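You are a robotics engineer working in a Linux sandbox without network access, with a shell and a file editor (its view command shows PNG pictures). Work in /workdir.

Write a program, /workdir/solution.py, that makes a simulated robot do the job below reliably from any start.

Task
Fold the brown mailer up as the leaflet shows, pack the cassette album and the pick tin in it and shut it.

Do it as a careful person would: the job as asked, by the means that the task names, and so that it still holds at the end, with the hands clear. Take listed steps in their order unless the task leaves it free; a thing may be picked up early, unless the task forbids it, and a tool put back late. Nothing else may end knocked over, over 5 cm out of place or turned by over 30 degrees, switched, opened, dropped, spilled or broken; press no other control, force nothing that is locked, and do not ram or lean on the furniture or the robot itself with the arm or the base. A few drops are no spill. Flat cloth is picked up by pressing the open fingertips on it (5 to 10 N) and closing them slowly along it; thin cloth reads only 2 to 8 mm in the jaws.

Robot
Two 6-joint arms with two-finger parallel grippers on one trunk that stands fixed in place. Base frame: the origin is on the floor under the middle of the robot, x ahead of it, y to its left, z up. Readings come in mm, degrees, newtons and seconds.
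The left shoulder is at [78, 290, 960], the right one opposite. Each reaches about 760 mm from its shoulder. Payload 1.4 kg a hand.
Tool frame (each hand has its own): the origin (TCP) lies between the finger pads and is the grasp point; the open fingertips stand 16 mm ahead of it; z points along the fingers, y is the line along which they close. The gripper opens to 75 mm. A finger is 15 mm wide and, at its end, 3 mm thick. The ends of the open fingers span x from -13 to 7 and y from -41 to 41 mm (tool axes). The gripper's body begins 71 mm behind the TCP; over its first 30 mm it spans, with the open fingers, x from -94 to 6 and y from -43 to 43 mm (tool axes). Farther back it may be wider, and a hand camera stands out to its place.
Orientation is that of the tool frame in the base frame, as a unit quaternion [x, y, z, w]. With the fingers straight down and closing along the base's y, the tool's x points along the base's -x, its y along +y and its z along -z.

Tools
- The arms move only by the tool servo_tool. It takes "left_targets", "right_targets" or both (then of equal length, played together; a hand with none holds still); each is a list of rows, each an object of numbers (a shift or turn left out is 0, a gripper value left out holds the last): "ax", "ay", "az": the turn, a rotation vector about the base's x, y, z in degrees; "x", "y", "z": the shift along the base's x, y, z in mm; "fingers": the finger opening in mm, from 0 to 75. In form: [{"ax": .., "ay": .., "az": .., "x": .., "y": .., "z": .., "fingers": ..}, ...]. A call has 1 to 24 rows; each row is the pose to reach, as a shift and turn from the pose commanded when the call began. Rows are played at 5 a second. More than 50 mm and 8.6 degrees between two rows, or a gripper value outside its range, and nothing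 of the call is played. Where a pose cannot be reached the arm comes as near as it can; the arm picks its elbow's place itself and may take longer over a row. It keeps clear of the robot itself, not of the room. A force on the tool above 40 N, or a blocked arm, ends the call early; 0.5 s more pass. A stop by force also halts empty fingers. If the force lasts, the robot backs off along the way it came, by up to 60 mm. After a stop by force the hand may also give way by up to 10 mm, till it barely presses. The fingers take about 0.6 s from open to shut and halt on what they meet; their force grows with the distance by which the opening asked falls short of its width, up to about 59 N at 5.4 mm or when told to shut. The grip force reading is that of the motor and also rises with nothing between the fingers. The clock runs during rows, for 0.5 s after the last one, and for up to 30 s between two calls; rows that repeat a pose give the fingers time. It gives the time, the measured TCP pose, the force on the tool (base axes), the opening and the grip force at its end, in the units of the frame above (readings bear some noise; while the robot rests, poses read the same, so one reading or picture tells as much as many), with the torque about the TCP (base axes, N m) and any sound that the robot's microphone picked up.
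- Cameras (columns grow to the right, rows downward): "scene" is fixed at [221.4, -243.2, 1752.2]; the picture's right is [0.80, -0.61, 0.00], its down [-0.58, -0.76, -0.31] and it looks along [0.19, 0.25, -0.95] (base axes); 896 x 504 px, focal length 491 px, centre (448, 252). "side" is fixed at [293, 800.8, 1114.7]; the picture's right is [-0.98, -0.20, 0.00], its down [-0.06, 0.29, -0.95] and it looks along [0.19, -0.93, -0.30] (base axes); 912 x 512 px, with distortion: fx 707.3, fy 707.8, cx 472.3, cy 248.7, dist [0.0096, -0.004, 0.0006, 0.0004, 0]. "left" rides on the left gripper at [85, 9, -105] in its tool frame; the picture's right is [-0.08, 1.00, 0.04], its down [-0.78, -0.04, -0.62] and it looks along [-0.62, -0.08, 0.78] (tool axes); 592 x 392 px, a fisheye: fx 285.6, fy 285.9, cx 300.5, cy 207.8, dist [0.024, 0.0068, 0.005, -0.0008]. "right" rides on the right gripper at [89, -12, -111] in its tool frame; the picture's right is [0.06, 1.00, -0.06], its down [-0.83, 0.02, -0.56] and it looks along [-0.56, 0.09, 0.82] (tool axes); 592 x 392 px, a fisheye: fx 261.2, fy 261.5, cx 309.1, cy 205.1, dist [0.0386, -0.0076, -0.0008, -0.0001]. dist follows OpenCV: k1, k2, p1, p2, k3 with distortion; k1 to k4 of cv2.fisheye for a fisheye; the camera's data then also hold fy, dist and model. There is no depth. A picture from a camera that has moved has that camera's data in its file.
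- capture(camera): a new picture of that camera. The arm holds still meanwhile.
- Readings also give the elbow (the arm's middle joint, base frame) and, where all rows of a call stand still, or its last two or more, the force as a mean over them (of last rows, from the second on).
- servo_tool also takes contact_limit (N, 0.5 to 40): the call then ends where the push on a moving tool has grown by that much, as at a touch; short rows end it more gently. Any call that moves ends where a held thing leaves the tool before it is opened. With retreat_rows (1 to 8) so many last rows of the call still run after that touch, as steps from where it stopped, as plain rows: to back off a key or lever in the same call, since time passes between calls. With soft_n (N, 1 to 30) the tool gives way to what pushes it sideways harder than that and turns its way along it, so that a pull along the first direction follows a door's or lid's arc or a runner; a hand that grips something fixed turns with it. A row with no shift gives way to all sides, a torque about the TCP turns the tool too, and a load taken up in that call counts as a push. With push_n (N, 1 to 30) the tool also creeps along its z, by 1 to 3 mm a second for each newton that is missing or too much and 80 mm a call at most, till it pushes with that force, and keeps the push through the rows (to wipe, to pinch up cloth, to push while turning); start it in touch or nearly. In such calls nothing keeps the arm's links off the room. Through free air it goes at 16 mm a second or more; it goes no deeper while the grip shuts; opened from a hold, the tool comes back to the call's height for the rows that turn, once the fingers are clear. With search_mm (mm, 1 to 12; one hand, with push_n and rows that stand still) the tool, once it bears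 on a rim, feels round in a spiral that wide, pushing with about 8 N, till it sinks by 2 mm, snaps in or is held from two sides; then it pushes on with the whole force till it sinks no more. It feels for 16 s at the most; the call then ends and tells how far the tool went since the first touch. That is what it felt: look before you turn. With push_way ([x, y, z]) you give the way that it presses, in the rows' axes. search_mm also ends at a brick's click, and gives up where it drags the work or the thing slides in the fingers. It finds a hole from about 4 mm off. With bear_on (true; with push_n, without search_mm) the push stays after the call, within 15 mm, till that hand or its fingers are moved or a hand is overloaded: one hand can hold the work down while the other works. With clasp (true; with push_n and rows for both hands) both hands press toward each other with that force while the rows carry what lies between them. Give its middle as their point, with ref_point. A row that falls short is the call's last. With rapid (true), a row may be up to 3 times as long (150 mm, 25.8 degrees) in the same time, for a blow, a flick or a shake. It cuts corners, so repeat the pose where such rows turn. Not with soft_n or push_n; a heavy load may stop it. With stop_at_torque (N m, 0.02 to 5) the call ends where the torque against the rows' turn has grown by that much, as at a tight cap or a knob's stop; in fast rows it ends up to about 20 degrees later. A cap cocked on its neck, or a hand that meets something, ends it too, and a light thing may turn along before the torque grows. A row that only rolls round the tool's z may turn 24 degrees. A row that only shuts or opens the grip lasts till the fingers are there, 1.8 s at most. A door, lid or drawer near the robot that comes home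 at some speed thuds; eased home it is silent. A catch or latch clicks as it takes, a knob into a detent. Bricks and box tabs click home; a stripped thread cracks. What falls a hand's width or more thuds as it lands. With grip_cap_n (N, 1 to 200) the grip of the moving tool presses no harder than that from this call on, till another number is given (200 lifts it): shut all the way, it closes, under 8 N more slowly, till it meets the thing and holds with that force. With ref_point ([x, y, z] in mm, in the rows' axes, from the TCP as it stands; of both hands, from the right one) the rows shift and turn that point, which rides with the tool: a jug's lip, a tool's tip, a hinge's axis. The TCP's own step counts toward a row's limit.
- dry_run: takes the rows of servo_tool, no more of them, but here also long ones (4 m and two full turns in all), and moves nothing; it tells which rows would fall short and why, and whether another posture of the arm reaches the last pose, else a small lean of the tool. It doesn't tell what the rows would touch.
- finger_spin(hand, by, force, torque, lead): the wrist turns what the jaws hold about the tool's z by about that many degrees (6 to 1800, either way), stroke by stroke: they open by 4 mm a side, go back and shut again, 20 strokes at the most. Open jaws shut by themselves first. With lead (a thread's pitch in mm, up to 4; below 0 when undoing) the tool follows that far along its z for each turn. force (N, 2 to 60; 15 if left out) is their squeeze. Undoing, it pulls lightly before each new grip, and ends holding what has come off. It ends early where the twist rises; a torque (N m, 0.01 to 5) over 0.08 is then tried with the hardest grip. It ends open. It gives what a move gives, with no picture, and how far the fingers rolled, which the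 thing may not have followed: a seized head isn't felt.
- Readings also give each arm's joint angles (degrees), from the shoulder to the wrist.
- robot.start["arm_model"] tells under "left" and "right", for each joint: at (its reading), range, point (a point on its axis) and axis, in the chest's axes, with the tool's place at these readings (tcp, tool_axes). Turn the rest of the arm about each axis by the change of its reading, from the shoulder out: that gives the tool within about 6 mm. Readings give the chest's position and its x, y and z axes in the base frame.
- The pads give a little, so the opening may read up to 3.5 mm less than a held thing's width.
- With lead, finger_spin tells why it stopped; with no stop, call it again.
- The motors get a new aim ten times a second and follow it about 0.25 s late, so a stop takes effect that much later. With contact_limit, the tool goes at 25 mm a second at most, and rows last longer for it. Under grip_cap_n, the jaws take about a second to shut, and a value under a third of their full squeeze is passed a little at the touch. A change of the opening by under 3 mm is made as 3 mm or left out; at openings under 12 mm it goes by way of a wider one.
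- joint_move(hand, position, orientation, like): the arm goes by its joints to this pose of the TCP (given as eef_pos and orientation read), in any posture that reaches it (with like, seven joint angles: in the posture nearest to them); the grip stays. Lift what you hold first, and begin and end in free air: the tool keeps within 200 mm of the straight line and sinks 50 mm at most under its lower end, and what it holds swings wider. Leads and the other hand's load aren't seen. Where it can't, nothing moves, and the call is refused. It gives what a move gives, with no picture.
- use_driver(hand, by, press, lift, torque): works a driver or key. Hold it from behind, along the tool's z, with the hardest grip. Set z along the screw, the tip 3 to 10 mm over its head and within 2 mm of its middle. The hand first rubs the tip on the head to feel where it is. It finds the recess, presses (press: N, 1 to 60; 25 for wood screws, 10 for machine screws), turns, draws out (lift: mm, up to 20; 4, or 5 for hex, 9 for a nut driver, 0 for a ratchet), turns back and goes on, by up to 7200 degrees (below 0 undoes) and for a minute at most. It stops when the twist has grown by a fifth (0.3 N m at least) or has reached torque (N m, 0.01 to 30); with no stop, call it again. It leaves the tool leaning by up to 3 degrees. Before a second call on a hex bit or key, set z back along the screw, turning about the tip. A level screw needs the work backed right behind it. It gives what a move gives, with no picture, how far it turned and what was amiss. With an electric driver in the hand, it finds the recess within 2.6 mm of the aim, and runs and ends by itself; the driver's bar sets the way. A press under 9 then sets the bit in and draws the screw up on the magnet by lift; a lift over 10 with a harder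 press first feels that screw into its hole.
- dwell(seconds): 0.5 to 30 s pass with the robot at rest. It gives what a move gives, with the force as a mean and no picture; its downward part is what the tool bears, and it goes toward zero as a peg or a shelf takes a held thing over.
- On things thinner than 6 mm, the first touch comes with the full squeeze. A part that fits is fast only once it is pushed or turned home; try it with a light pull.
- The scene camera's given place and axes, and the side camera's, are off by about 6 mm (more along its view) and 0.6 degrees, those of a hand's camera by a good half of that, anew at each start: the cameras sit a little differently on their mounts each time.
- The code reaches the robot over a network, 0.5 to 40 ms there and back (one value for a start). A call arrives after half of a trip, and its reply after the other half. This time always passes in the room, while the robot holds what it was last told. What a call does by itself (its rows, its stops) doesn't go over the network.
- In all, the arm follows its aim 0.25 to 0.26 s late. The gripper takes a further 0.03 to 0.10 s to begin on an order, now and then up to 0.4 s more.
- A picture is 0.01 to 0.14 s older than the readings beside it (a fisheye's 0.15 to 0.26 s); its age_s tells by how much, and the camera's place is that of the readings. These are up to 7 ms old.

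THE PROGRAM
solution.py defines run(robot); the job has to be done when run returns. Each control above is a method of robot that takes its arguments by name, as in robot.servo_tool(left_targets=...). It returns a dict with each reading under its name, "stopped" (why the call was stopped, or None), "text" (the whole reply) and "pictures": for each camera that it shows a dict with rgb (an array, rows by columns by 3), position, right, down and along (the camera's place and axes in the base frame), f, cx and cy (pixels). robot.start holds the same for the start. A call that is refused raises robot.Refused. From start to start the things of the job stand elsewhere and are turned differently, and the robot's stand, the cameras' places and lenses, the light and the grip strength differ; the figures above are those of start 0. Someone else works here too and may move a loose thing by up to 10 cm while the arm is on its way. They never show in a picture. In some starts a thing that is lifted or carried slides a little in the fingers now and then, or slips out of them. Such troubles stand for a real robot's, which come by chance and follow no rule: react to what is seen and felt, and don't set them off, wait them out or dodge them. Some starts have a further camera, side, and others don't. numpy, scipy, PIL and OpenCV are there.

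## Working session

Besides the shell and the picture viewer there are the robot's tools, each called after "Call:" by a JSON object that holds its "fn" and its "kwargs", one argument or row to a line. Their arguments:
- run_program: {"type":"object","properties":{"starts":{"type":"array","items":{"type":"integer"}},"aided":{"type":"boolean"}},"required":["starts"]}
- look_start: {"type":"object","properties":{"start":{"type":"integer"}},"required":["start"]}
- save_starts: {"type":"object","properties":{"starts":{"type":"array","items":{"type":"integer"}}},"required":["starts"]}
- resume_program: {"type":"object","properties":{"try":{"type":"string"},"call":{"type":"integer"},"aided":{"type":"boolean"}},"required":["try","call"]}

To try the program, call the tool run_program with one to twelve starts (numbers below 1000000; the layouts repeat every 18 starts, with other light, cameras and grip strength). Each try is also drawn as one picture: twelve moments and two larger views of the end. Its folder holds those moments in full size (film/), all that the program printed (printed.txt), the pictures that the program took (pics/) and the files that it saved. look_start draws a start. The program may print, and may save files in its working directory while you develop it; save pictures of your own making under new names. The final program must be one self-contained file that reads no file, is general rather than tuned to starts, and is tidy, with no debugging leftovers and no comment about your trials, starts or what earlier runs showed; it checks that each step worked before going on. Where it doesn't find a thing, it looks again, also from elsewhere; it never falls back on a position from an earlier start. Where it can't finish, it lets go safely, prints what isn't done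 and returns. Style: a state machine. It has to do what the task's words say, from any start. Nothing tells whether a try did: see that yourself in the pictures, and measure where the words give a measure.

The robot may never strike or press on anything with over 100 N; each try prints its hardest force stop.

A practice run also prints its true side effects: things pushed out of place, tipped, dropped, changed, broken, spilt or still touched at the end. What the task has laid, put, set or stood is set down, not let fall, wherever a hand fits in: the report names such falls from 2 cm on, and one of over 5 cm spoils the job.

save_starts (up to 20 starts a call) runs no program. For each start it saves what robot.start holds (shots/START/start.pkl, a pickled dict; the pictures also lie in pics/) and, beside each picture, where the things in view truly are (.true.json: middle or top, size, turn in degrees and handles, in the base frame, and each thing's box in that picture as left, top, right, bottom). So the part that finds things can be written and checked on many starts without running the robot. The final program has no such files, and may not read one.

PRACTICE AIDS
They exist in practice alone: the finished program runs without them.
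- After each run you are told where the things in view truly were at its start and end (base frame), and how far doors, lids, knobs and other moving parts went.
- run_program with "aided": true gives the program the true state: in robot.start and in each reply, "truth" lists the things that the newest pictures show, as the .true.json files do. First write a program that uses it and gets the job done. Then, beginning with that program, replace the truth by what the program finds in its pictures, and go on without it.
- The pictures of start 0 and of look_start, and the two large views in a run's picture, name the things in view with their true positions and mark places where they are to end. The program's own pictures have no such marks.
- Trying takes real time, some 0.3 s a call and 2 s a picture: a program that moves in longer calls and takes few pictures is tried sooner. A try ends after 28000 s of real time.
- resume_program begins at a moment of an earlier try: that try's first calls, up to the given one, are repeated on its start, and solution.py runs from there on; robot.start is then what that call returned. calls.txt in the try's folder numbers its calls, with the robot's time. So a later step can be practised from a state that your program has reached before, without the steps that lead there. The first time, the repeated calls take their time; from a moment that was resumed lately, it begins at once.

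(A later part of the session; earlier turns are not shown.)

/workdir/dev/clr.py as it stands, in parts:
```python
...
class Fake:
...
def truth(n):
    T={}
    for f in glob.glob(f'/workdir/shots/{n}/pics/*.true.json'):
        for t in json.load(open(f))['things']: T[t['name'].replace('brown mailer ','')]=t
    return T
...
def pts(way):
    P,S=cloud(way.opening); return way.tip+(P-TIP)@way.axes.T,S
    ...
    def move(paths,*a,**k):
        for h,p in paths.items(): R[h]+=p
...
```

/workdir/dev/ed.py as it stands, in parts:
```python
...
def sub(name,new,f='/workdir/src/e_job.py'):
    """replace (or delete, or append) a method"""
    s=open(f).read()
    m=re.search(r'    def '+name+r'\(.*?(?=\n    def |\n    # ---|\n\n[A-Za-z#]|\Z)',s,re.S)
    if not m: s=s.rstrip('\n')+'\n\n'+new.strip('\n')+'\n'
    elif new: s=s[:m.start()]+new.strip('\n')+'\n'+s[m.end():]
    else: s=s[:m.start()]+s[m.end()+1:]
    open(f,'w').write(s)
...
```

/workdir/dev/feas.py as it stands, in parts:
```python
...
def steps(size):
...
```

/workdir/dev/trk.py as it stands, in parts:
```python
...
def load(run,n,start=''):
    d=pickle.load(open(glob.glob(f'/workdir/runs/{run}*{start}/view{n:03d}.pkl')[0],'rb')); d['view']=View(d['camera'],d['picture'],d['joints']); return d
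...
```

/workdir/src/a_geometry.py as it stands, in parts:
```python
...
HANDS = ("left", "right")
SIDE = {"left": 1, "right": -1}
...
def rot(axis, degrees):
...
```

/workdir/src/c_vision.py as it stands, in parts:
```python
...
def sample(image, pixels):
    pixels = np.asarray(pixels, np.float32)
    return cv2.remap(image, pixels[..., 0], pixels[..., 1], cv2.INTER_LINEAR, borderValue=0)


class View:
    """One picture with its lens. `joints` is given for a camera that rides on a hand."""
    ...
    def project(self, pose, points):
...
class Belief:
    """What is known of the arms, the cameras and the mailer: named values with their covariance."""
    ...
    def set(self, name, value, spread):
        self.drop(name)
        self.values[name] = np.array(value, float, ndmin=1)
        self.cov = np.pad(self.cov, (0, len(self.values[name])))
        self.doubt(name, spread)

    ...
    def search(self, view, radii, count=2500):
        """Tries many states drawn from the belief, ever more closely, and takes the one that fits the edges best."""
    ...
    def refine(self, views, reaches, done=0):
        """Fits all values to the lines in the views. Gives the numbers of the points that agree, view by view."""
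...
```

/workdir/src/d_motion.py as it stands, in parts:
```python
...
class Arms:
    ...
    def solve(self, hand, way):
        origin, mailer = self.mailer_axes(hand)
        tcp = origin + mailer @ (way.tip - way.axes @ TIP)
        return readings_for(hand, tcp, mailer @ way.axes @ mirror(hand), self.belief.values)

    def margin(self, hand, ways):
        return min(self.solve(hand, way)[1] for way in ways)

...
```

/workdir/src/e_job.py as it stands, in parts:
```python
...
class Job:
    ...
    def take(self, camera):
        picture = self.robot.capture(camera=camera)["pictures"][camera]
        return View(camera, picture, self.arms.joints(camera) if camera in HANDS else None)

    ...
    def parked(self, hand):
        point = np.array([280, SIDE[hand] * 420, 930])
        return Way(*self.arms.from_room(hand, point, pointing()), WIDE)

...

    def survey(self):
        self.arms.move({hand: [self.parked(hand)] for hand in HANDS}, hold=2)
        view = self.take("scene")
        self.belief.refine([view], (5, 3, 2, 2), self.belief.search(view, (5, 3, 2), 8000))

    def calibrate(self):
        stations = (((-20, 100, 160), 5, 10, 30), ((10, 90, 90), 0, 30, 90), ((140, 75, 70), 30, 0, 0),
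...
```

```bash
cd /workdir && cat dev/harness.py dev/build.sh dev/last.sh dev/ed.py dev/mont.py dev/clr.py dev/feas.py
```

```text
# ---- dev harness
import pickle, json, base64, zlib, copy
np.set_printoptions(precision=1,suppress=True,linewidth=200)
_LOG=open('log.txt','w')
def log(*a): print(*a,file=_LOG,flush=True)
_AB={'front wall':'F','back wall':'B','lid':'L','tuck flap':'T'}
def _ab(n):
    n=n.replace('brown mailer ',''); return _AB.get(n) or ''.join(w[0] for w in n.split())
def _v(a): return '('+' '.join(f'{x:.1f}' for x in a)+')'
def _i(a): return '('+' '.join(str(round(x)) for x in a)+')'
class Spy:
    def __init__(s,robot,n): s.r=robot; s.n=n; s.start=robot.start; s.Refused=robot.Refused; s.seen={}; s.T={}; s.note(robot.start); s.pics=[]
    def note(s,r):
        for t in r.get('truth',[]): s.T[_ab(t['name'])]=t
    def news(s):
        o=[]
        for k,t in s.T.items():
            x=(f"{t['now']:.0f}" if abs(t['now'])>0.5 else "0") if 'now' in t else (f"{[int(c) for c in t['centre']]}{t['yaw']:.0f}/{t['tilt']}".replace(' ','') if 'tilt' in t else '0')
            if s.seen.get(k,'0')!=x: o.append(f'{k}={x}')
            s.seen[k]=x
        return ' '.join(o)
    def __getattr__(s,name):
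        def f(**k):
            s.n+=1; r=getattr(s.r,name)(**k); s.note(r)
            ex={a:b for a,b in r.items() if not a.startswith(('left','right','chest')) and a not in('text','t','truth','pictures','stops so far') and b}
            if ex: log('   !!',s.n,str(ex.get('stopped') or ex)[:90])
            if 'short' in r.get('text','') or 'near' in r.get('text',''): log('   ??',s.n,[l for l in r['text'].split('\n') if 'short' in l or 'near' in l][:1])
            return r
        return f
QUIET=[]
_move=Arms.move
def _m(s,paths,*a,**k):
    import sys
    try: _move(s,paths,*a,**k)
    finally:
        o=f"{s.robot.n} {sys._getframe(1).f_code.co_name} "
        for h in paths:
            p=s.tip(h)[0]; m=s.margin(h,paths[h]); o+=f"{h[0]}{_i(p)} g{s.readings[h+'_finger_gap']:.0f} e{_i(p-paths[h][-1].tip)} F{_i(s.force(h))} "+(f'M{m:.0f} ' if m<3 else '')
        if not QUIET: log(o,s.robot.news())
        checkpoint()
Arms.move=_m
_take=Job.take
def _t(s,camera):
    v=_take(s,camera); r=s.robot
    pickle.dump(dict(camera=camera,picture=v.lens,joints=v.joints,values=s.belief.values,cov=s.belief.cov,truth=r.T,arms={h:(s.arms.joints(h),s.arms.readings[h+'_finger_gap']) for h in HANDS}),open(f'view{r.n:03d}.pkl','wb')); return v
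Job.take=_t
_look=Job.look; _OLD={}
def _l(s,*a,**k):
    import sys
    r=_look(s,*a,**k); B=s.belief
    log(s.robot.n,'LOOK',a,_v(B['place']),' '.join(f"{_ab(n)}={B[n]:.0f}"+(f"~{B.spread(n)[0]:.0f}" if B.spread(n)[0]>2 else '') for n in FOLDS if abs(B[n]-_OLD.get(n,0))>2 or B.spread(n)[0]>3),r if np.isscalar(r) else '','|',s.robot.news()); _OLD.update({n:B[n] for n in FOLDS}); checkpoint(); return r
Job.look=_l
_TR={'front':'F','back':'B','lid':'L','tuck':'T',**{f'{h} {n}':h[0]+k for h in HANDS for n,k in(('front ear','fe'),('back ear','be'),('wing','lw'),('outer','ow'),('rim','wt'),('inner','iw'))}}
def _aided(s,cameras,folds=None,*a,**k):
    B=s.belief; views=[s.take(c) for c in cameras]; T=s.robot.T; m=T['bm']; p=np.array([*m['centre'][:2],m['yaw']+90])
    if not hasattr(s,'gauge'): s.gauge=(B['place']-p)*[1,1,0]
    if (np.abs(B['place']-p-s.gauge)>[1.5,1.5,0.8]).any(): B.set('place',p+s.gauge,[1,1,0.4])
    else: B.doubt('place',[.5,.5,.2])
    for n in FOLDS: B.set(n,T[_TR[n]]['now'],0.5)
    for n,k in(('cassette','ca'),('tin','pt')):
        t=T[k]; B.set(n,np.array([*t['centre'][:2],t['yaw']])+s.gauge,0); B.set(n+' size',t['size'],0)
    for v in views:
        if v.camera in HANDS: B.set(v.name,np.zeros(6),PLAY)
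    c=[len(x) for x in B.refine(views,(4,2,2))] if views else 0
    for v in views: B.drop(v.name)
    log(s.robot.n,'AID',_v(B['place']-p-s.gauge),c,s.robot.news()); checkpoint()
_check=Job.check; Job.check=_aided
def checkpoint():
    j=_JOB; st=({k:v for k,v in j.__dict__.items() if k not in('robot','arms','belief')},{k:v for k,v in j.arms.__dict__.items() if k not in('robot','belief','readings')},(j.belief.values,j.belief.cov),j.robot.T)
    pickle.dump(st,open(f'cp{j.robot.n:03d}.pkl','wb'))
def snap(*cams):
    for c in cams: _JOB.take(c)
    log(_JOB.robot.n,'snap',cams,_JOB.robot.news()); checkpoint()
def need(k,lo,hi=999):
    x=_JOB.robot.T[k]['now']
    if not lo<=x<=hi: raise Failed(f'{k}={x}')
def run(robot):
    global _JOB
    j=_JOB=Job(Spy(robot,RESUME[0] if RESUME else 0))
    if RESUME:
        a,b,c,T=pickle.loads(zlib.decompress(base64.b64decode(RESUME[1]))); j.__dict__.update(a); j.arms.__dict__.update(b); j.belief.values,j.belief.cov=c; j.robot.T={**T,**j.robot.T}
    try: experiment(j)
    except Exception:
        import traceback; log(' | '.join(l.strip()[:150] for l in traceback.format_exc().split('\n')[-9:] if not l.startswith('    '))); snap('side' if 'side' in robot.start['pictures'] else 'scene')
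    j.robot.seen={}; log('END',j.robot.news())
#!/bin/bash
# usage: build.sh 'python statements on j' [run call]   |   build.sh final
cd /workdir
cat src/[a-z]_*.py > solution.py
[ "$1" = final ] && exit
python3 - "$@" >> solution.py <<'P'
import sys,glob,base64,zlib
print(open('dev/harness.py').read())
print('def experiment(j):\n    '+sys.argv[1].replace('\n','\n    '))
if len(sys.argv)>2:
    d=glob.glob(f'runs/{sys.argv[2]}*')[0]; n=int(sys.argv[3])
    print('RESUME=',(n,base64.b64encode(zlib.compress(open(f'{d}/cp{n:03d}.pkl','rb').read()))))
else: print('RESUME=None')
P
python3 -m py_compile solution.py
#!/bin/bash
cd /workdir; d=$(ls -d runs/* | tail -1); echo $d; cut -c1-${1:-200} $d/log.txt; ls $d/pics 2>/dev/null | grep png | sed 's/.png//' | tr '\n' ' '
import re
def sub(name,new,f='/workdir/src/e_job.py'):
    """replace (or delete, or append) a method"""
    s=open(f).read()
    m=re.search(r'    def '+name+r'\(.*?(?=\n    def |\n    # ---|\n\n[A-Za-z#]|\Z)',s,re.S)
    if not m: s=s.rstrip('\n')+'\n\n'+new.strip('\n')+'\n'
    elif new: s=s[:m.start()]+new.strip('\n')+'\n'+s[m.end():]
    else: s=s[:m.start()]+s[m.end()+1:]
    open(f,'w').write(s)
def rep(a,b,f='/workdir/src/e_job.py'):
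    s=open(f).read(); assert s.count(a)==1,(s.count(a),a); open(f,'w').write(s.replace(a,b))
import sys,glob,cv2,numpy as np
# mont.py run cols height names...
d=glob.glob(f'/workdir/runs/{sys.argv[1]}*')[0]; cols=int(sys.argv[2]); H=int(sys.argv[3]); ims=[]
for n in sys.argv[4:]:
    crop=None
    if ':' in n: n,c=n.split(':'); crop=list(map(int,c.split(',')))
    for f in sorted(glob.glob(f'{d}/{n}.png') or glob.glob(f'{d}/pics/{n}.png')):
        im=cv2.imread(f)
        if crop: im=im[crop[1]:crop[3],crop[0]:crop[2]]
        im=cv2.resize(im,(int(im.shape[1]*H/im.shape[0]),H),interpolation=cv2.INTER_AREA if H<im.shape[0] else cv2.INTER_CUBIC)
        im=(255*(im/255.)**0.75).astype(np.uint8)
        cv2.putText(im,f.split('/')[-1][:-4],(4,16),0,0.5,(0,255,255),1); ims.append(im)
rows=[np.hstack(ims[i:i+cols]) for i in range(0,len(ims),cols)]; W=max(r.shape[1] for r in rows)
cv2.imwrite('/workdir/v/a.png',np.vstack([np.pad(r,((0,0),(0,W-r.shape[1]),(0,0))) for r in rows]))
"""offline clearance tool: from dev.clr import *"""
import glob,json,pickle,copy,sys
exec(''.join(open(f).read() for f in sorted(glob.glob('/workdir/src/[a-z]_*.py'))))
np.set_printoptions(precision=1,suppress=True,linewidth=200)
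class Fake:
    class Refused(Exception): pass
    start=pickle.load(open('/workdir/shots/0/start.pkl','rb'))
def job(place=(375,0,0),size=(96,59,57.5),table=740):
    j=Job(Fake()); B=j.belief; B.set('place',place,0); B.set('size',size,0); B.set('table',table,0)
    for h in HANDS: B.values[h+' joints'][:]=0
    return j
def truth(n):
    T={}
    for f in glob.glob(f'/workdir/shots/{n}/pics/*.true.json'):
        for t in json.load(open(f))['things']: T[t['name'].replace('brown mailer ','')]=t
    return T
_C={}
def cloud(op):
    op=round(op)
    if op in _C: return _C[op]
    P=[];S=[]
    for s in (0,4,8,13,19,26,34,43,52,61,70,78):
        w=np.interp(s,[0,10,50,65,78],[4,13,45,62,94]); t=np.interp(s,[0,50,80],[3,18,18])
        for x in np.linspace(-w,6.5,2+int(w/10)):
            for y in(-op/2-t,-op/2,op/2,op/2+t): P.append((x,y,15.5-s)); S.append(s)
    for x in np.linspace(-94,10,10):
        for y in np.linspace(-45,45,9):
            for z in(-70,-85,-101):
                if z==-70 or abs(y)>44 or x in(-94,10): P.append((x,y,z)); S.append(100)
    for z in np.arange(-200,-100,14):
        for t in range(0,360,30): P.append((-44+31*cos(t),31*sin(t),z)); S.append(150)
    for x in(75,102):
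        for y in(-22,0,22):
            for z in(-95,-125): P.append((x,y,z)); S.append(200)
    for x in range(-10,101,12): P.append((x,0,-135)); S.append(200)
    _C[op]=np.array(P,float),np.array(S); return _C[op]
def pts(way):
    P,S=cloud(way.opening); return way.tip+(P-TIP)@way.axes.T,S
AB={'F':'front','B':'back','L':'lid','T':'tuck',**{''.join(w[0] for w in n.split()):n for n in FOLDS if ' ' in n}}
def state(j,**k):
    v={n:0.0 for n in FOLDS}; v.update({AB[a]:b for a,b in k.items()}); v.update(place=np.zeros(3),table=0,size=j.belief['size']); return place_panels(v)
def dist(P,st):
    out={'table':P[:,2]}
    for n,p in st[0].items():
        A,o=st[1][n]; q=(P-o)@A; sides=unit(np.roll(p.outline,-1,0)-p.outline); d=q[:,None,:2]-p.outline
        c=d[...,0]*sides[:,1]-d[...,1]*sides[:,0]; m=p.outline.mean(0)-p.outline[0]
        c=c*-np.sign(m[0]*sides[0,1]-m[1]*sides[0,0]); e=c.max(1); z=np.abs(q[:,2]-1.5)-1.5
        out[n]=np.hypot(np.maximum(e,0),np.maximum(z,0))
    return out
def clear(way,st,skip=10):
    """(clearance, panel, part); near the tip less room is asked for. Left-hand frame."""
    P,S=pts(way); k=S>skip; D=dist(P[k],st); best=(99,'',0)
    for n,d in D.items():
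        d=d*np.maximum(1,45/S[k]); i=d.argmin()
        if d[i]<best[0]: best=(round(d[i]),n,int(S[k][i]))
    return best
def apart(wl,wr):
    from scipy.spatial import cKDTree
    return round(cKDTree(pts(wl)[0]).query(pts(wr)[0]*[1,-1,1])[0].min())
def low(way,v0=195):
    P=pts(way)[0]; P=P[P[:,1]>v0]; return round(P[:,2].min()) if len(P) else 999
def xrange_(j,ways,hand='left',y=0,yaw=0,m=2):
    p=j.belief.values['place'].copy(); ok=[]
    for x in range(280,501,10):
        j.belief.values['place'][:]=(x,y,yaw)
        if j.arms.margin(hand,ways)>=m: ok.append(x)
    j.belief.values['place'][:]=p; return (ok[0],ok[-1]) if ok else None
def record(j,f):
    """ways that f() would play: {hand:[ways]}"""
    R={h:[] for h in HANDS}
    def move(paths,*a,**k):
        for h,p in paths.items(): R[h]+=p
    j.arms.move=move; j.arms.settle=lambda h:None; j.arms.grip=lambda h,o:2.0; j.check=lambda *a,**k:None
    j.travel=lambda h,w,z:R[h].append(w); j.here=lambda h:R[h][-1]
    f(); return R
def ball(way,hand='left'): return (way.tip+way.axes@(np.array([-64,0,-39])-TIP))*[1,SIDE[hand],1]
def gapq(ql,qr,ol=3,orr=3):
    from scipy.spatial.distance import cdist
    C=[]
    for s,q,o in((1,ql,ol),(-1,qr,orr)):
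        t,A,J,_=forward(s,q); P,S=cloud(o); P=t+P[S!=150]@A.T; w=t+A@[-44,0,-120]
        X=np.array([w,(w+J[4])/2,J[4],(J[4]+J[3])/2,J[3],J[3]*.8+J[2]*.2,J[3]*.6+J[2]*.4])
        C.append((np.vstack([P,X]),np.r_[np.zeros(len(P)),[48,48,50,52,55,50,45]]))
    return round((cdist(C[0][0],C[1][0])-C[0][1][:,None]-C[1][1]).min())
def cmdq(j,hand,way):
    q=j.arms.solve(hand,way)[0]; return q+np.degrees(levers(SIDE[hand],q,mirror(hand)@way.contact)@j.arms.mailer_axes(hand)[1]@way.force/STIFFNESS)
def gap(j,wl,wr): return gapq(cmdq(j,'left',wl),cmdq(j,'right',wr),wl.opening,wr.opening)
AB.update(rlw='right wing',llw='left wing',low='left outer',row='right outer',lwt='left rim',rwt='right rim',liw='left inner',riw='right inner')
def wrist(j,w,st):
    'clearance of the fat wrist to the mailer (left hand)'
    o,M=j.arms.mailer_axes('left'); J=(forward(1,j.arms.solve('left',w)[0])[2][3:5]-o)@M; X=np.vstack([J,J.mean(0),w.tip+w.axes@[-46,0,-135]])
    return round(min(d.min() for d in dist(X,st).values())-50)
gapq0=gapq
def armballs(s,q):
    t,A,J,sp=forward(s,q); w=t+A@[-44,0,-110]
    X=np.array([w,(w+J[4])/2,J[4],J[4]+40*sp[4],J[4]+78*sp[4],(J[4]+J[3])/2+35*sp[4],J[3],J[3]*.8+J[2]*.2,J[3]*.6+J[2]*.4])
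    return X,np.array([32,32,34,36,38,36,42,40,40])
def gapq(ql,qr,ol=3,orr=3):
    from scipy.spatial.distance import cdist
    C=[]
    for s,q,o in((1,ql,ol),(-1,qr,orr)):
        t,A,J,_=forward(s,q); P,S=cloud(o); P=t+P[S!=150]@A.T; X,r=armballs(s,q)
        C.append((np.vstack([P,X]),np.r_[np.zeros(len(P)),r]))
    return round((cdist(C[0][0],C[1][0])-C[0][1][:,None]-C[1][1]).min())
def wrist(j,w,st):
    o,M=j.arms.mailer_axes('left'); X,r=armballs(1,j.arms.solve('left',w)[0])
    return round(min((d-r).min() for d in dist((X-o)@M,st).values()))
def resumed(run,n):
    j=Job(Fake()); a,b,c,T=pickle.load(open(glob.glob(f'/workdir/runs/{run}*')[0]+f'/cp{n:03d}.pkl','rb')); j.__dict__.update(a); j.arms.__dict__.update(b); j.belief.values,j.belief.cov=c; j.T=T; return j
import sys; sys.path.insert(0,'/workdir/dev')
from clr import *
def steps(size):
    j=job(size=size); B=j.belief
    for n,v in(('cassette',(110,17,70)),('tin',(60,40,16))): B.set(n,(500,300,0),0); B.set(n+' size',v,0)
    out={}
    def rec(name,f,**ang):
        for k,v in ang.items(): B.set(AB[k],v,0)
        R={h:[] for h in HANDS}
        def move(paths,*a,**k):
            for h,p in paths.items(): R[h]+=p
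        j.arms.move=move; j.arms.settle=lambda h:None; j.arms.grip=lambda *a:2.0; j.check=lambda *a,**k:None
        j.travel=lambda h,w,*z:R[h].append(w); j.here=lambda h:R[h][-1]; j.arms.tip=lambda h:(R[h][-1].tip,R[h][-1].axes)
        f(); out[name]=R
    rec('back',j.fold_back,B=30); rec('raiseF',j.raise_front,B=80); rec('foldF',j.fold_front,F=50,B=65)
    for h in HANDS:
        c=h[0]
        rec(c+'hold',lambda:j.hold_front(h),F=86); rec(c+'be',lambda:j.fold_back_ear(h)); rec(c+'fe',lambda:j.fold_front_ear(h))
        rec(c+'hook',lambda:j.hook_side(h)); rec(c+'raise',lambda:j.raise_side(h),**{c+'wt':25})
        rec(c+'roll',lambda:j.roll_side(h),**{c+'ow':48,c+'wt':20}); rec(c+'tuck',lambda:j.tuck_side(h)); rec(c+'wing',lambda:j.fold_wing(h))
    rec('ear',lambda:j.hold_ear('left'),lbe=87); rec('ca',lambda:j.lay_cassette('left')); rec('tin',lambda:j.lay_tin('right'))
    rec('bend',lambda:j.bend_tuck('left')); rec('shut',lambda:j.shut_lid('left'),T=50)
    return j,out
if __name__=='__main__':
  j,S=steps((96,59,57.5))
  for yaw in (-15,0,15):
    for y in (-100,0,100):
      print(yaw,y,end=': ')
      for x in (370,390,410,450):
        j.belief.values['place'][:]=(x,y,yaw)
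        m={n:min(j.arms.margin(h,w) for h,w in R.items() if w) for n,R in S.items()}
        print(x,' '.join(f'{n}{v:.0f}' for n,v in m.items() if v<3),end=' | ')
      print()
```

```bash
cd /workdir && cat dev/trk.py; for d in runs/0[4-8]*; do echo -n "$(basename $d | cut -c1-3): "; ls $d | grep '^view' | sed 's/view//;s/.pkl//' | tr '\n' ' '; echo; done | grep -v ': $' | cut -c1-150; python3 - <<'P'
import sys; sys.path.insert(0,'dev')
from clr import *
for n in range(18):
    T=truth(n); m=T['brown mailer']; c=T['cassette album']; t=T['pick tin']
    print(n,np.array(m['centre'][:2]).round(),round(m['yaw']+90),'| ca',np.array(c['centre'][:2]).round(),round(c['yaw']),'| tin',np.array(t['centre'][:2]).round(),round(t['yaw']), [k for k in T if k not in('brown mailer','cassette album','pick tin') and 'now' not in T[k]] if n<2 else '')
P
```

```text
"""offline tracker tests: from dev.trk import *"""
from dev.clr import *
import time
TR={'F':'F','B':'B','L':'L','T':'T','lfe':'lfe','lbe':'lbe','rfe':'rfe','rbe':'rbe','lw':'llw','rw':'rlw','lo':'low','ro':'row','lr':'lwt','rr':'rwt','li':'liw','ri':'riw'}
def load(run,n,start=''):
    d=pickle.load(open(glob.glob(f'/workdir/runs/{run}*{start}/view{n:03d}.pkl')[0],'rb')); d['view']=View(d['camera'],d['picture'],d['joints']); return d
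def jobat(d):
    j=Job(Fake()); j.belief.values=copy.deepcopy(d['values']); j.belief.cov=d['cov'].copy(); return j
def show(j,d):
    B=j.belief; T=d['truth']; m=T['bm']
    return f"err{B['place']-[*m['centre'][:2],m['yaw']+90]} "+' '.join(f"{k}={B[n]:.0f}~{B.spread(n)[0]:.0f}({T[TR[k]]['now']:.0f})" for k,n in AB.items() if B.spread(n)[0]>0 and TR[k] in T)
def draw(view,B,agree=None,H=400,pad=25):
    lines=mailer_lines(B.values); pose=view.pose(B.values); px=view.project(pose,lines[0]); hid=hidden_by_mailer(B.values,pose[0],lines[0])
    im=view.lens['rgb'][...,::-1]; lo=np.maximum(px.min(0)-pad,0).astype(int); hi=np.minimum(px.max(0)+pad,im.shape[1::-1]).astype(int)
    s=H/(hi[1]-lo[1]); im=cv2.resize(im[lo[1]:hi[1],lo[0]:hi[0]],None,fx=s,fy=s,interpolation=cv2.INTER_CUBIC); im=(255*(im/255.)**0.75).astype(np.uint8)
    for i,p in enumerate(px):
        if not hid[i]: cv2.circle(im,tuple(int(c) for c in((p-lo+.5)*s)),1,(0,255,0) if agree is not None and i in agree else(0,0,255),-1)
    return im
def sheet(ims,cols=2):
    rows=[np.hstack(ims[i:i+cols]) for i in range(0,len(ims),cols)]; W=max(r.shape[1] for r in rows)
    cv2.imwrite('/workdir/v/a.png',np.vstack([np.pad(r,((0,0),(0,W-r.shape[1]),(0,0))) for r in rows]))
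def see(j,d):
    v=d['view']; B=j.belief
    if v.camera in HANDS: B.set(v.name,np.zeros(6),PLAY)
    ag=B.refine([v],(6,3,2),B.search(v,(8,4,2)))[0]; im=draw(v,B,ag); B.drop(v.name); return ag,im
040: 067 068 
041: 068 069 
042: 069 070 
043: 067 074 075 
044: 069 077 083 084 
045: 068 073 
046: 076 086 092 097 108 113 121 129 130 
047: 142 143 
048: 152 
049: 154 
050: 053 054 067 077 078 
051: 155 156 
052: 050 051 064 071 
053: 071 
054: 074 083 088 096 107 112 117 125 128 129 146 147 
055: 148 149 
056: 132 134 142 146 
057: 133 
058: 131 135 140 145 
059: 149 153 154 
060: 156 
061: 135 140 145 154 155 
062: 157 158 
063: 156 157 
064: 157 158 
065: 162 170 175 
066: 085 090 095 106 111 119 125 132 133 
067: 119 125 131 145 146 
068: 137 138 142 
069: 148 153 165 170 182 186 187 
070: 191 195 200 201 204 208 214 216 
071: 200 201 204 208 214 216 
072: 225 226 240 241 247 248 
073: 253 254 
074: 253 258 261 262 
075: 252 
076: 253 257 258 259 
077: 255 257 262 265 267 269 271 272 
078: 246 262 
079: 275 276 277 
080: 279 281 283 285 287 288 
081: 287 289 291 292 295 296 
082: 288 291 293 
083: 260 261 262 
0 [386.  23.] -3 | ca [509. 304.] -88 | tin [ 470. -324.] 140 ['inside']
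1 [ 449. -113.] 0 | ca [571. 206.] -89 | tin [ 613. -450.] -142 ['inside']
2 [336.  31.] 7 | ca [438. 333.] -77 | tin [ 485. -270.] -80 
3 [350.   1.] 4 | ca [410. 318.] -92 | tin [ 463. -319.] 129 
4 [359. -17.] -17 | ca [485. 283.] -102 | tin [ 513. -402.] 149 
5 [297. -27.] -13 | ca [426. 261.] -85 | tin [ 357. -467.] -48 
6 [357.  89.] -3 | ca [508. 390.] -86 | tin [ 443. -272.] -27 
7 [359. -78.] 10 | ca [421. 233.] -89 | tin [ 465. -437.] 109 
8 [403.  60.] -12 | ca [475. 360.] -65 | tin [ 582. -247.] -98 
9 [417. -45.] 1 | ca [451. 272.] -82 | tin [ 508. -384.] -33 
10 [448. 128.] -1 | ca [489. 434.] -74 | tin [ 594. -239.] -95 
11 [304.   9.] 27 | ca [381. 329.] -91 | tin [ 459. -310.] 56 
12 [365. -18.] 27 | ca [418. 287.] -118 | tin [ 489. -366.] -22 
13 [437.  77.] 1 | ca [494. 377.] -79 | tin [ 520. -260.] 12 
14 [300. -60.] 4 | ca [384. 245.] -103 | tin [ 343. -424.] 67 
15 [395.  54.] 4 | ca [452. 348.] -77 | tin [ 528. -348.] -162 
16 [332. -42.] -4 | ca [445. 255.] -90 | tin [ 329. -445.] 75 
17 [ 342. -113.] 1 | ca [436. 190.] -86 | tin [ 390. -486.] -106 
```

View /workdir/start0/pics/000_scene.png

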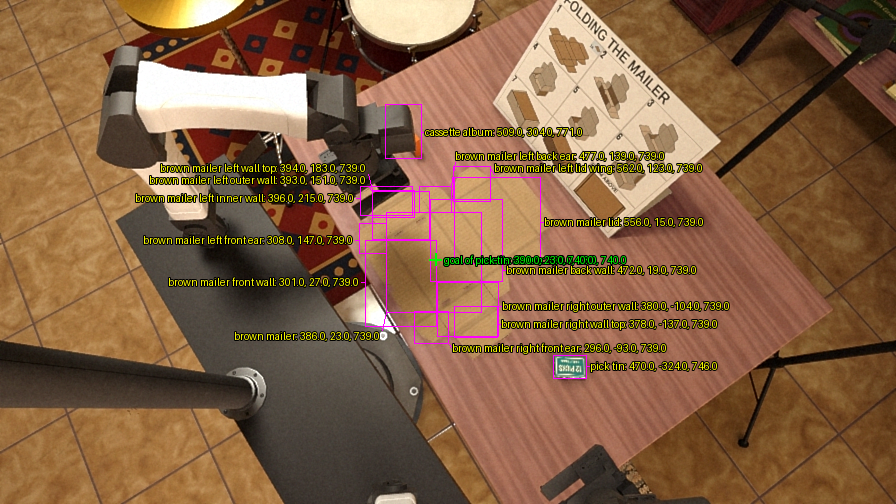

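Call:
{"fn": "save_starts", "kwargs": {
  "starts": [18,19,20,21,22,23,24,25,26,27,28,29,30,31,32,33,34,35]
}}

```text
shots/18: start.pkl, pics/000_scene.true.json, pics/000_right.true.json, pics/000_left.true.json, pics/000_side.true.json
shots/19: start.pkl, pics/000_scene.true.json, pics/000_right.true.json, pics/000_left.true.json, pics/000_side.true.json
shots/20: start.pkl, pics/000_scene.true.json, pics/000_right.true.json, pics/000_left.true.json, pics/000_side.true.json
shots/21: start.pkl, pics/000_scene.true.json, pics/000_right.true.json, pics/000_left.true.json, pics/000_side.true.json
shots/22: start.pkl, pics/000_scene.true.json, pics/000_right.true.json, pics/000_left.true.json, pics/000_side.true.json
shots/23: start.pkl, pics/000_scene.true.json, pics/000_right.true.json, pics/000_left.true.json, pics/000_side.true.json
shots/24: start.pkl, pics/000_scene.true.json, pics/000_right.true.json, pics/000_left.true.json, pics/000_side.true.json
shots/25: start.pkl, pics/000_scene.true.json, pics/000_right.true.json, pics/000_left.true.json, pics/000_side.true.json
shots/26: start.pkl, pics/000_scene.true.json, pics/000_right.true.json, pics/000_left.true.json, pics/000_side.true.json
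shots/27: start.pkl, pics/000_scene.true.json, pics/000_right.true.json, pics/000_left.true.json, pics/000_side.true.json
shots/28: start.pkl, pics/000_scene.true.json, pics/000_right.true.json, pics/000_left.true.json, pics/000_side.true.json
shots/29: start.pkl, pics/000_scene.true.json, pics/000_right.true.json, pics/000_left.true.json, pics/000_side.true.json
shots/30: start.pkl, pics/000_scene.true.json, pics/000_right.true.json, pics/000_left.true.json, pics/000_side.true.json
shots/31: start.pkl, pics/000_scene.true.json, pics/000_right.true.json, pics/000_left.true.json, pics/000_side.true.json
shots/32: start.pkl, pics/000_scene.true.json, pics/000_right.true.json, pics/000_left.true.json, pics/000_side.true.json
shots/33: start.pkl, pics/000_scene.true.json, pics/000_right.true.json, pics/000_left.true.json, pics/000_side.true.json
shots/34: start.pkl, pics/000_scene.true.json, pics/000_right.true.json, pics/000_left.true.json, pics/000_side.true.json
shots/35: start.pkl, pics/000_scene.true.json, pics/000_right.true.json, pics/000_left.true.json, pics/000_side.true.json
```

```bash
cd /workdir && python3 - <<'P'
import sys; sys.path.insert(0,'dev')
from clr import *
for n in (0,18,1,19,5,23,11,29,12,30):
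    T=truth(n); m=T['brown mailer']; c=T['cassette album']; t=T['pick tin']
    print(n,np.array(m['centre']).round(),round(m['yaw']+90),m['size'],'| ca',np.array(c['centre'][:2]).round(),round(c['yaw']),c['size'],'| tin',np.array(t['centre'][:2]).round(),round(t['yaw']),t['size'],t['tilt'])
P
```

```text
0 [386.  23. 739.] -3 [196.0, 113.0, 3.0] | ca [509. 304.] -88 [118.0, 17.0, 68.0] | tin [ 470. -324.] 140 [62.0, 41.0, 17.0] 0
18 [386.  23. 739.] -3 [196.0, 113.0, 3.0] | ca [509. 304.] -88 [118.0, 17.0, 68.0] | tin [ 470. -324.] 140 [62.0, 41.0, 17.0] 0
1 [ 449. -113.  750.] 0 [182.0, 117.0, 3.0] | ca [571. 206.] -89 [111.0, 17.0, 68.0] | tin [ 613. -450.] -142 [58.0, 39.0, 15.0] 0
19 [ 449. -113.  750.] 0 [182.0, 117.0, 3.0] | ca [571. 206.] -89 [111.0, 17.0, 68.0] | tin [ 613. -450.] -142 [58.0, 39.0, 15.0] 0
5 [297. -27. 747.] -13 [195.0, 129.0, 3.0] | ca [426. 261.] -85 [116.0, 18.0, 69.0] | tin [ 357. -467.] -48 [56.0, 37.0, 17.0] 0
23 [297. -27. 747.] -13 [195.0, 129.0, 3.0] | ca [426. 261.] -85 [116.0, 18.0, 69.0] | tin [ 357. -467.] -48 [56.0, 37.0, 17.0] 0
11 [304.   9. 733.] 27 [187.0, 111.0, 3.0] | ca [381. 329.] -91 [115.0, 16.0, 67.0] | tin [ 459. -310.] 56 [58.0, 39.0, 16.0] 0
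29 [304.   9. 733.] 27 [187.0, 111.0, 3.0] | ca [381. 329.] -91 [115.0, 16.0, 67.0] | tin [ 459. -310.] 56 [58.0, 39.0, 16.0] 0
12 [365. -18. 747.] 27 [187.0, 120.0, 3.0] | ca [418. 287.] -118 [117.0, 17.0, 75.0] | tin [ 489. -366.] -22 [59.0, 39.0, 16.0] 0
30 [365. -18. 747.] 27 [187.0, 120.0, 3.0] | ca [418. 287.] -118 [117.0, 17.0, 75.0] | tin [ 489. -366.] -22 [59.0, 39.0, 16.0] 0
```

```bash
cd /workdir && python3 - <<'P'
import cv2,numpy as np
ims=[cv2.resize(cv2.imread(f'shots/{n}/pics/000_scene.png')[:,150:850],(560,403),interpolation=cv2.INTER_AREA) for n in (11,12,5,10,1,4)]
cv2.imwrite('v/a.png',np.vstack([np.hstack(ims[:3]),np.hstack(ims[3:])]))
P
```

```text
(no output)
```

View /workdir/v/a.png

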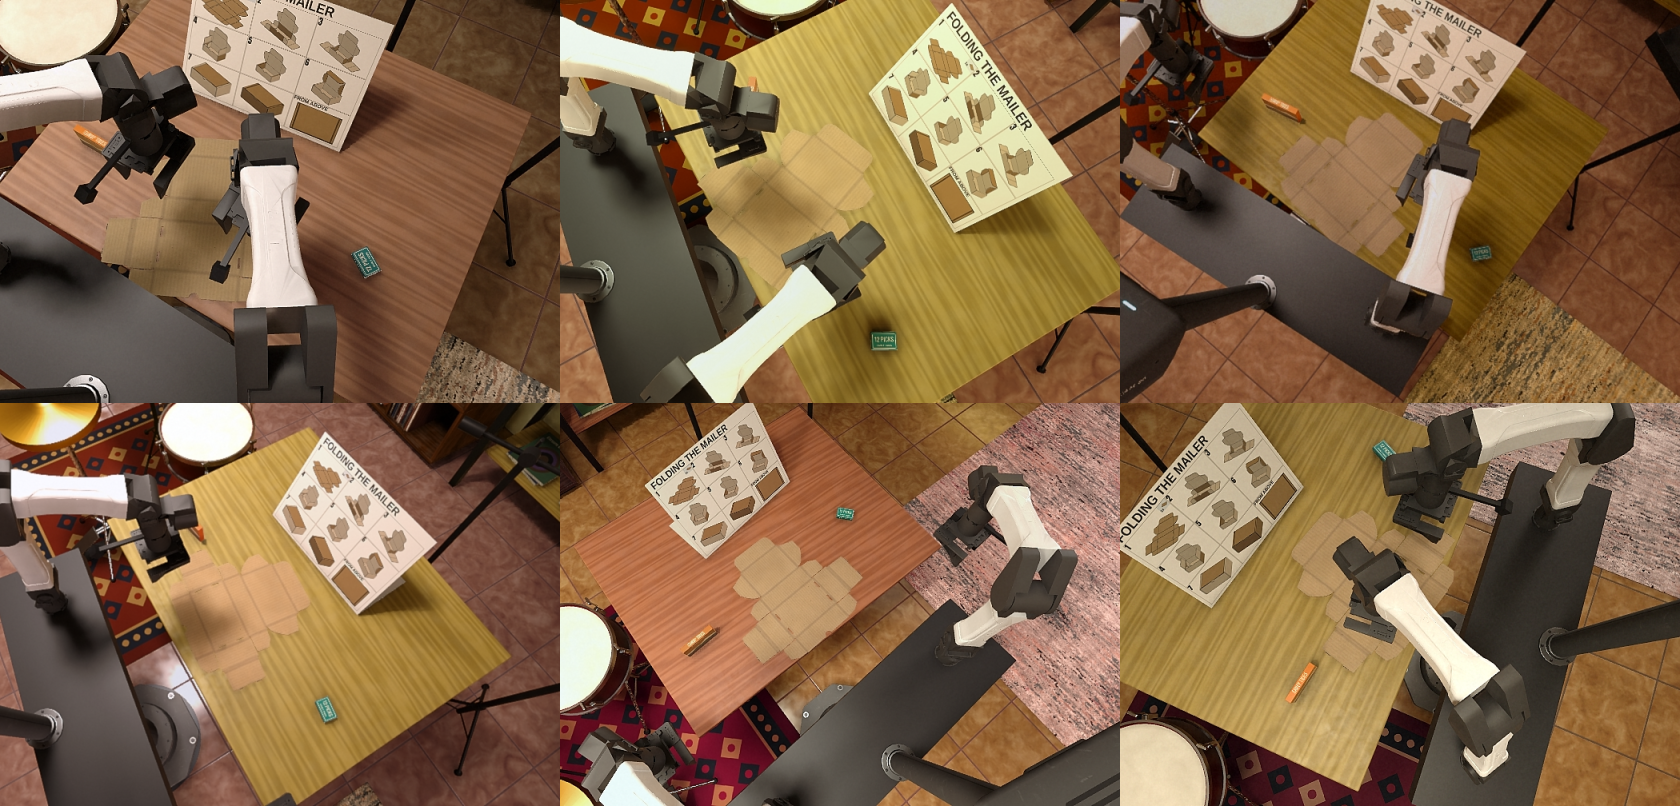

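```bash
cd /workdir && python3 - <<'P'
import sys; sys.path.insert(0,'dev')
from ed import *
V='/workdir/src/c_vision.py'
sub('fit','''
    def copy(self):
        other = Belief()
        other.values, other.cov = dict(self.values), self.cov.copy()
        return other

    def find_mailer(self, view):
        """Looks for the mailer all over the table. Gives how many of its points agree with the view."""
        trials = []
        for yaw in range(-36, 37, 18):
            trial = self.copy()
            trial.set("place", [375, 0, yaw], [70, 100, 8])
            trials.append((len(trial.refine([view], (5, 3, 2, 2), trial.search(view, (5, 3, 2), 6000))[0]), trial))
        count, best = max(trials, key=lambda pair: pair[0])
        self.values, self.cov = best.values, best.cov
        return count
''',V)
sub('survey','''
    def survey(self):
        self.arms.move({hand: [self.parked(hand)] for hand in HANDS}, hold=4)
        views = [self.take(camera) for camera in ("scene", *HANDS)]
        return self.belief.find_mailer(views[0])
''')
P
cat > dev/t10.py <<'P'
import sys; sys.path.insert(0,'/workdir/dev')
from clr import *
import time
for n in map(int,sys.argv[1:]):
    s=pickle.load(open(f'shots/{n}/start.pkl','rb')); B=Belief(); t=time.time(); c=B.find_mailer(View('scene',s['pictures']['scene'])); m=truth(n)['brown mailer']
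    print(n,c,B['place']-[*m['centre'][:2],m['yaw']+90],round(time.time()-t,1),end=' | ')
P
export OMP_NUM_THREADS=1 OPENBLAS_NUM_THREADS=1; (python3 dev/t10.py 0 1 2 3 4 5 6 7 8 > /tmp/a &  python3 dev/t10.py 9 10 11 12 13 14 15 16 17 > /tmp/b; wait); cat /tmp/a /tmp/b
```

```text
0 326 [-6.4 -0.   0.2] 3.4 | 1 372 [-11.6  11.1   1. ] 3.2 | 2 312 [ -0.1 -11.1   0.3] 3.5 | 3 339 [-7.7 -0.1  0.2] 3.5 | 4 282 [  6.9 -12.2   0.1] 3.5 | 5 301 [ 2.1 -4.   0.6] 3.3 | 6 237 [ 4.2  8.5 -0.5] 3.3 | 7 191 [-2.3  9.5 -0.2] 3.4 | 8 310 [-1.   3.5 -0.6] 3.3 | 9 208 [-8.6 -2.  -0.5] 3.6 | 10 306 [-6.8 -3.6 -0.2] 3.3 | 11 188 [13.5  4.   0. ] 3.4 | 12 241 [-6.2 -2.2  0.1] 3.3 | 13 344 [-18.8  -4.1   0.2] 3.3 | 14 242 [-3.6  2.1 -0.5] 3.4 | 15 272 [-5.  -1.3  0.3] 3.3 | 16 336 [-10.8  -6.7  -0. ] 3.3 | 17 263 [ 2.  -1.1 -0.3] 3.2 | 
```

```bash
cd /workdir && cat > dev/t11.py <<'P'
import sys; sys.path.insert(0,'/workdir/dev')
from feas import *
j,S=steps((98,60,59))
P=np.vstack([pts(w)[0]*[1,SIDE[h],1] for R in S.values() for h,ws in R.items() for w in ws])
ims=[]; k=4.5
for n in range(18):
    s=pickle.load(open(f'shots/{n}/start.pkl','rb')); v=View('scene',s['pictures']['scene']); T=truth(n); m=T['brown mailer']
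    X,Y=np.mgrid[900:130:-k,620:-620:-k]; px=v.project((v.eye,v.axes),np.stack([X,Y,0*X+m['centre'][2]],-1))
    im=np.ascontiguousarray(sample(v.lens['rgb'],px)[...,::-1]); to=lambda p:np.stack([(620-p[...,1])/k,(900-p[...,0])/k],-1).astype(np.int32)
    t=np.array([max(405,m['centre'][0]-5),np.clip(m['centre'][1],-30,0),0])
    for lim,sel,col in((85,P[:,1]>0,(255,0,0)),(26,P[:,1]<0,(255,0,0))):
        M=np.zeros(im.shape[:2],np.uint8); q=to(P[sel&(P[:,2]<lim)]+t); M[q[:,1],q[:,0]]=1; M=cv2.morphologyEx(M,cv2.MORPH_CLOSE,np.ones((9,9)))
        cv2.drawContours(im,cv2.findContours(M,0,1)[0],-1,col,1)
    for nm in('cassette album','pick tin'):
        c=T[nm]; cv2.polylines(im,[to(np.array([[1,1,0],[1,-1,0],[-1,-1,0],[-1,1,0]])*c['size']/2@rot('z',c['yaw']).T+c['centre'])],1,(255,255,255))
    cv2.putText(im,str(n),(2,14),0,.5,(0,255,255)); ims.append(im)
cv2.imwrite('v/a.png',np.vstack([np.hstack(ims[i:i+6]) for i in (0,6,12)]))
for sel,lim in((P[:,1]>0,85),(P[:,1]<0,26)):
    Q=P[sel&(P[:,2]<lim)]; print({u:round(np.abs(Q[(Q[:,0]>=u)&(Q[:,0]<u+25),1]).max(initial=0)) for u in range(-175,275,25)})
print({z:round(P[(P[:,2]>=z)&(P[:,2]<z+30),0].max()) for z in range(0,240,30)})
P
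python3 dev/t11.py
```

```text
{-175: 100, -150: 292, -125: 279, -100: 225, -75: 315, -50: 320, -25: 326, 0: 328, 25: 329, 50: 319, 75: 264, 100: 264, 125: 264, 150: 264, 175: 264, 200: 0, 225: 0, 250: 0}
{-175: 0, -150: 111, -125: 64, -100: 56, -75: 43, -50: 28, -25: 255, 0: 251, 25: 44, 50: 151, 75: 152, 100: 235, 125: 239, 150: 243, 175: 249, 200: 251, 225: 0, 250: 0}
{0: 211, 30: 215, 60: 217, 90: 218, 120: 209, 150: 188, 180: 181, 210: 174}
```

View /workdir/v/a.png

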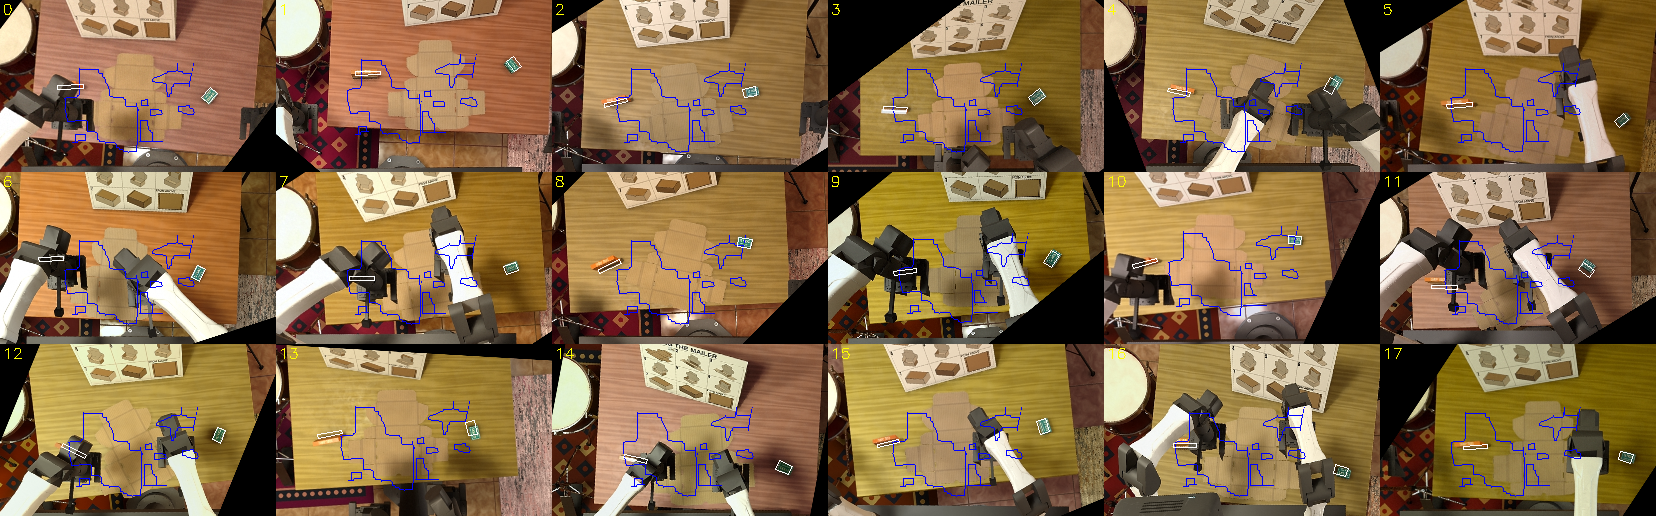

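```bash
cd /workdir && cat > dev/t12.py <<'P'
import sys; sys.path.insert(0,'/workdir/dev')
from feas import *
for size in((103,64,62),(89,54,53)):
    j,S=steps(size)
    for y in(-45,0,45):
        R={}
        for n,W in S.items():
            ok=[]
            for x in range(340,471,5):
                j.belief.values['place'][:]=(x,y,0)
                if min(j.arms.margin(h,w) for h,w in W.items() if w)>=2: ok.append(x)
            if not ok or ok[0]>360 or ok[-1]<455: R[n]=f'{ok[0]}-{ok[-1]}' if ok else None
        print(size[1],y,' '.join(f'{k}:{v}' for k,v in R.items()))
P
python3 dev/t12.py
```

```text
64 -45 back:395-420 raiseF:405-460 foldF:385-470 lbe:340-450 rbe:340-445 shut:340-440
64 0 back:395-440 raiseF:405-455 foldF:385-470 lbe:340-450 rbe:340-450 bend:375-470
64 45 back:395-450 raiseF:405-430 foldF:385-470 lbe:340-445 rbe:340-450 bend:405-470
54 -45 back:385-445 raiseF:385-455 foldF:365-470 bend:385-470
54 0 back:385-460 raiseF:385-470 foldF:365-470 bend:425-470
54 45 back:385-465 raiseF:385-470 foldF:365-470 bend:455-470
```

```bash
cd /workdir && df -h . | tail -1; ls runs/083*/pics runs/083* | tr '\n' ' ' | cut -c1-600; python3 - <<'P'
import sys; sys.path.insert(0,'/workdir/dev')
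from feas import *
d=pickle.load(open('runs/083_start0/view260.pkl','rb')); f=sorted(glob.glob('runs/083_start0/pics/*'+d['camera']+'.png')); print(f,[np.abs(cv2.imread(x)[...,::-1].astype(int)-d['picture']['rgb']).max() for x in f])
print(d['truth']['ca'],d['truth']['pt'],d['truth'].get('i'))
print([truth(n)['cassette album']['size'][2] for n in range(18)])
j,S=steps((89,54,53)); j.belief.values['place'][:]=(395,-10,0)
for w in S['bend']['left']: print(*j.arms.solve('left',w))
P
```

```text
/dev/vda        252G  2.9G   79G   4% /
runs/083_start0: calls.txt cp253.pkl cp254.pkl cp255.pkl cp256.pkl cp257.pkl cp258.pkl cp259.pkl cp261.pkl cp262.pkl film film.png log.txt pics printed.txt solution.py view260.pkl view261.pkl view262.pkl  runs/083_start0/pics: 299_right.json 299_right.png 307_left.json 307_left.png 308_right.json 308_right.png 309_side.json 309_side.png 
['runs/083_start0/pics/307_left.png'] [np.int64(0)]
{'name': 'cassette album', 'centre': [426.0, -30.0, 749.0], 'size': [118.0, 17.0, 68.0], 'yaw': -83.0, 'tilt': 90, 'foot_top_z': [740.0, 758.0]} {'name': 'pick tin', 'centre': [410.0, -30.0, 766.0], 'size': [62.0, 41.0, 17.0], 'yaw': -173.0, 'tilt': 0, 'foot_top_z': [758.0, 774.0]} {'name': 'brown mailer inside', 'top': [414.0, -29.0, 740.0], 'size': [152.0, 86.0], 'yaw': -84.0}
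[68.0, 68.0, 67.0, 67.0, 74.0, 69.0, 67.0, 66.0, 67.0, 74.0, 66.0, 67.0, 75.0, 69.0, 73.0, 65.0, 75.0, 72.0]
[ 26.4  20.1  88.9  45.   62.4 -60.3] 42.95464141493026
[ 29.   24.4  90.4  38.1  63.5 -57.7] 49.90863318527358
[ 30.1  21.4  95.   36.1  64.  -56.7] 51.94780420126636
[ 36.    8.7 122.    2.6  77.9 -60.1] 53.03022552835827
[ 39.4   9.2 136.5 -25.9  87.1 -67. ] 38.45631771976775
[ 41.   17.6 144.1 -52.5  92.3 -74.5] 30.90645001513934
[ 41.6  38.1 145.8 -89.   95.4 -86. ] -0.9886339924740781
[ 41.4  18.1 144.9 -54.6  92.9 -75. ] 30.108429256674043
[ 40.7   9.2 139.9 -31.4  89.2 -68. ] 35.13214132552295
[ 40.    8.4 137.5 -26.   87.7 -66.7] 37.49396161067702
[ 39.6  -5.1 144.2 -19.3  87.3 -66.9] 30.769499223119226
```

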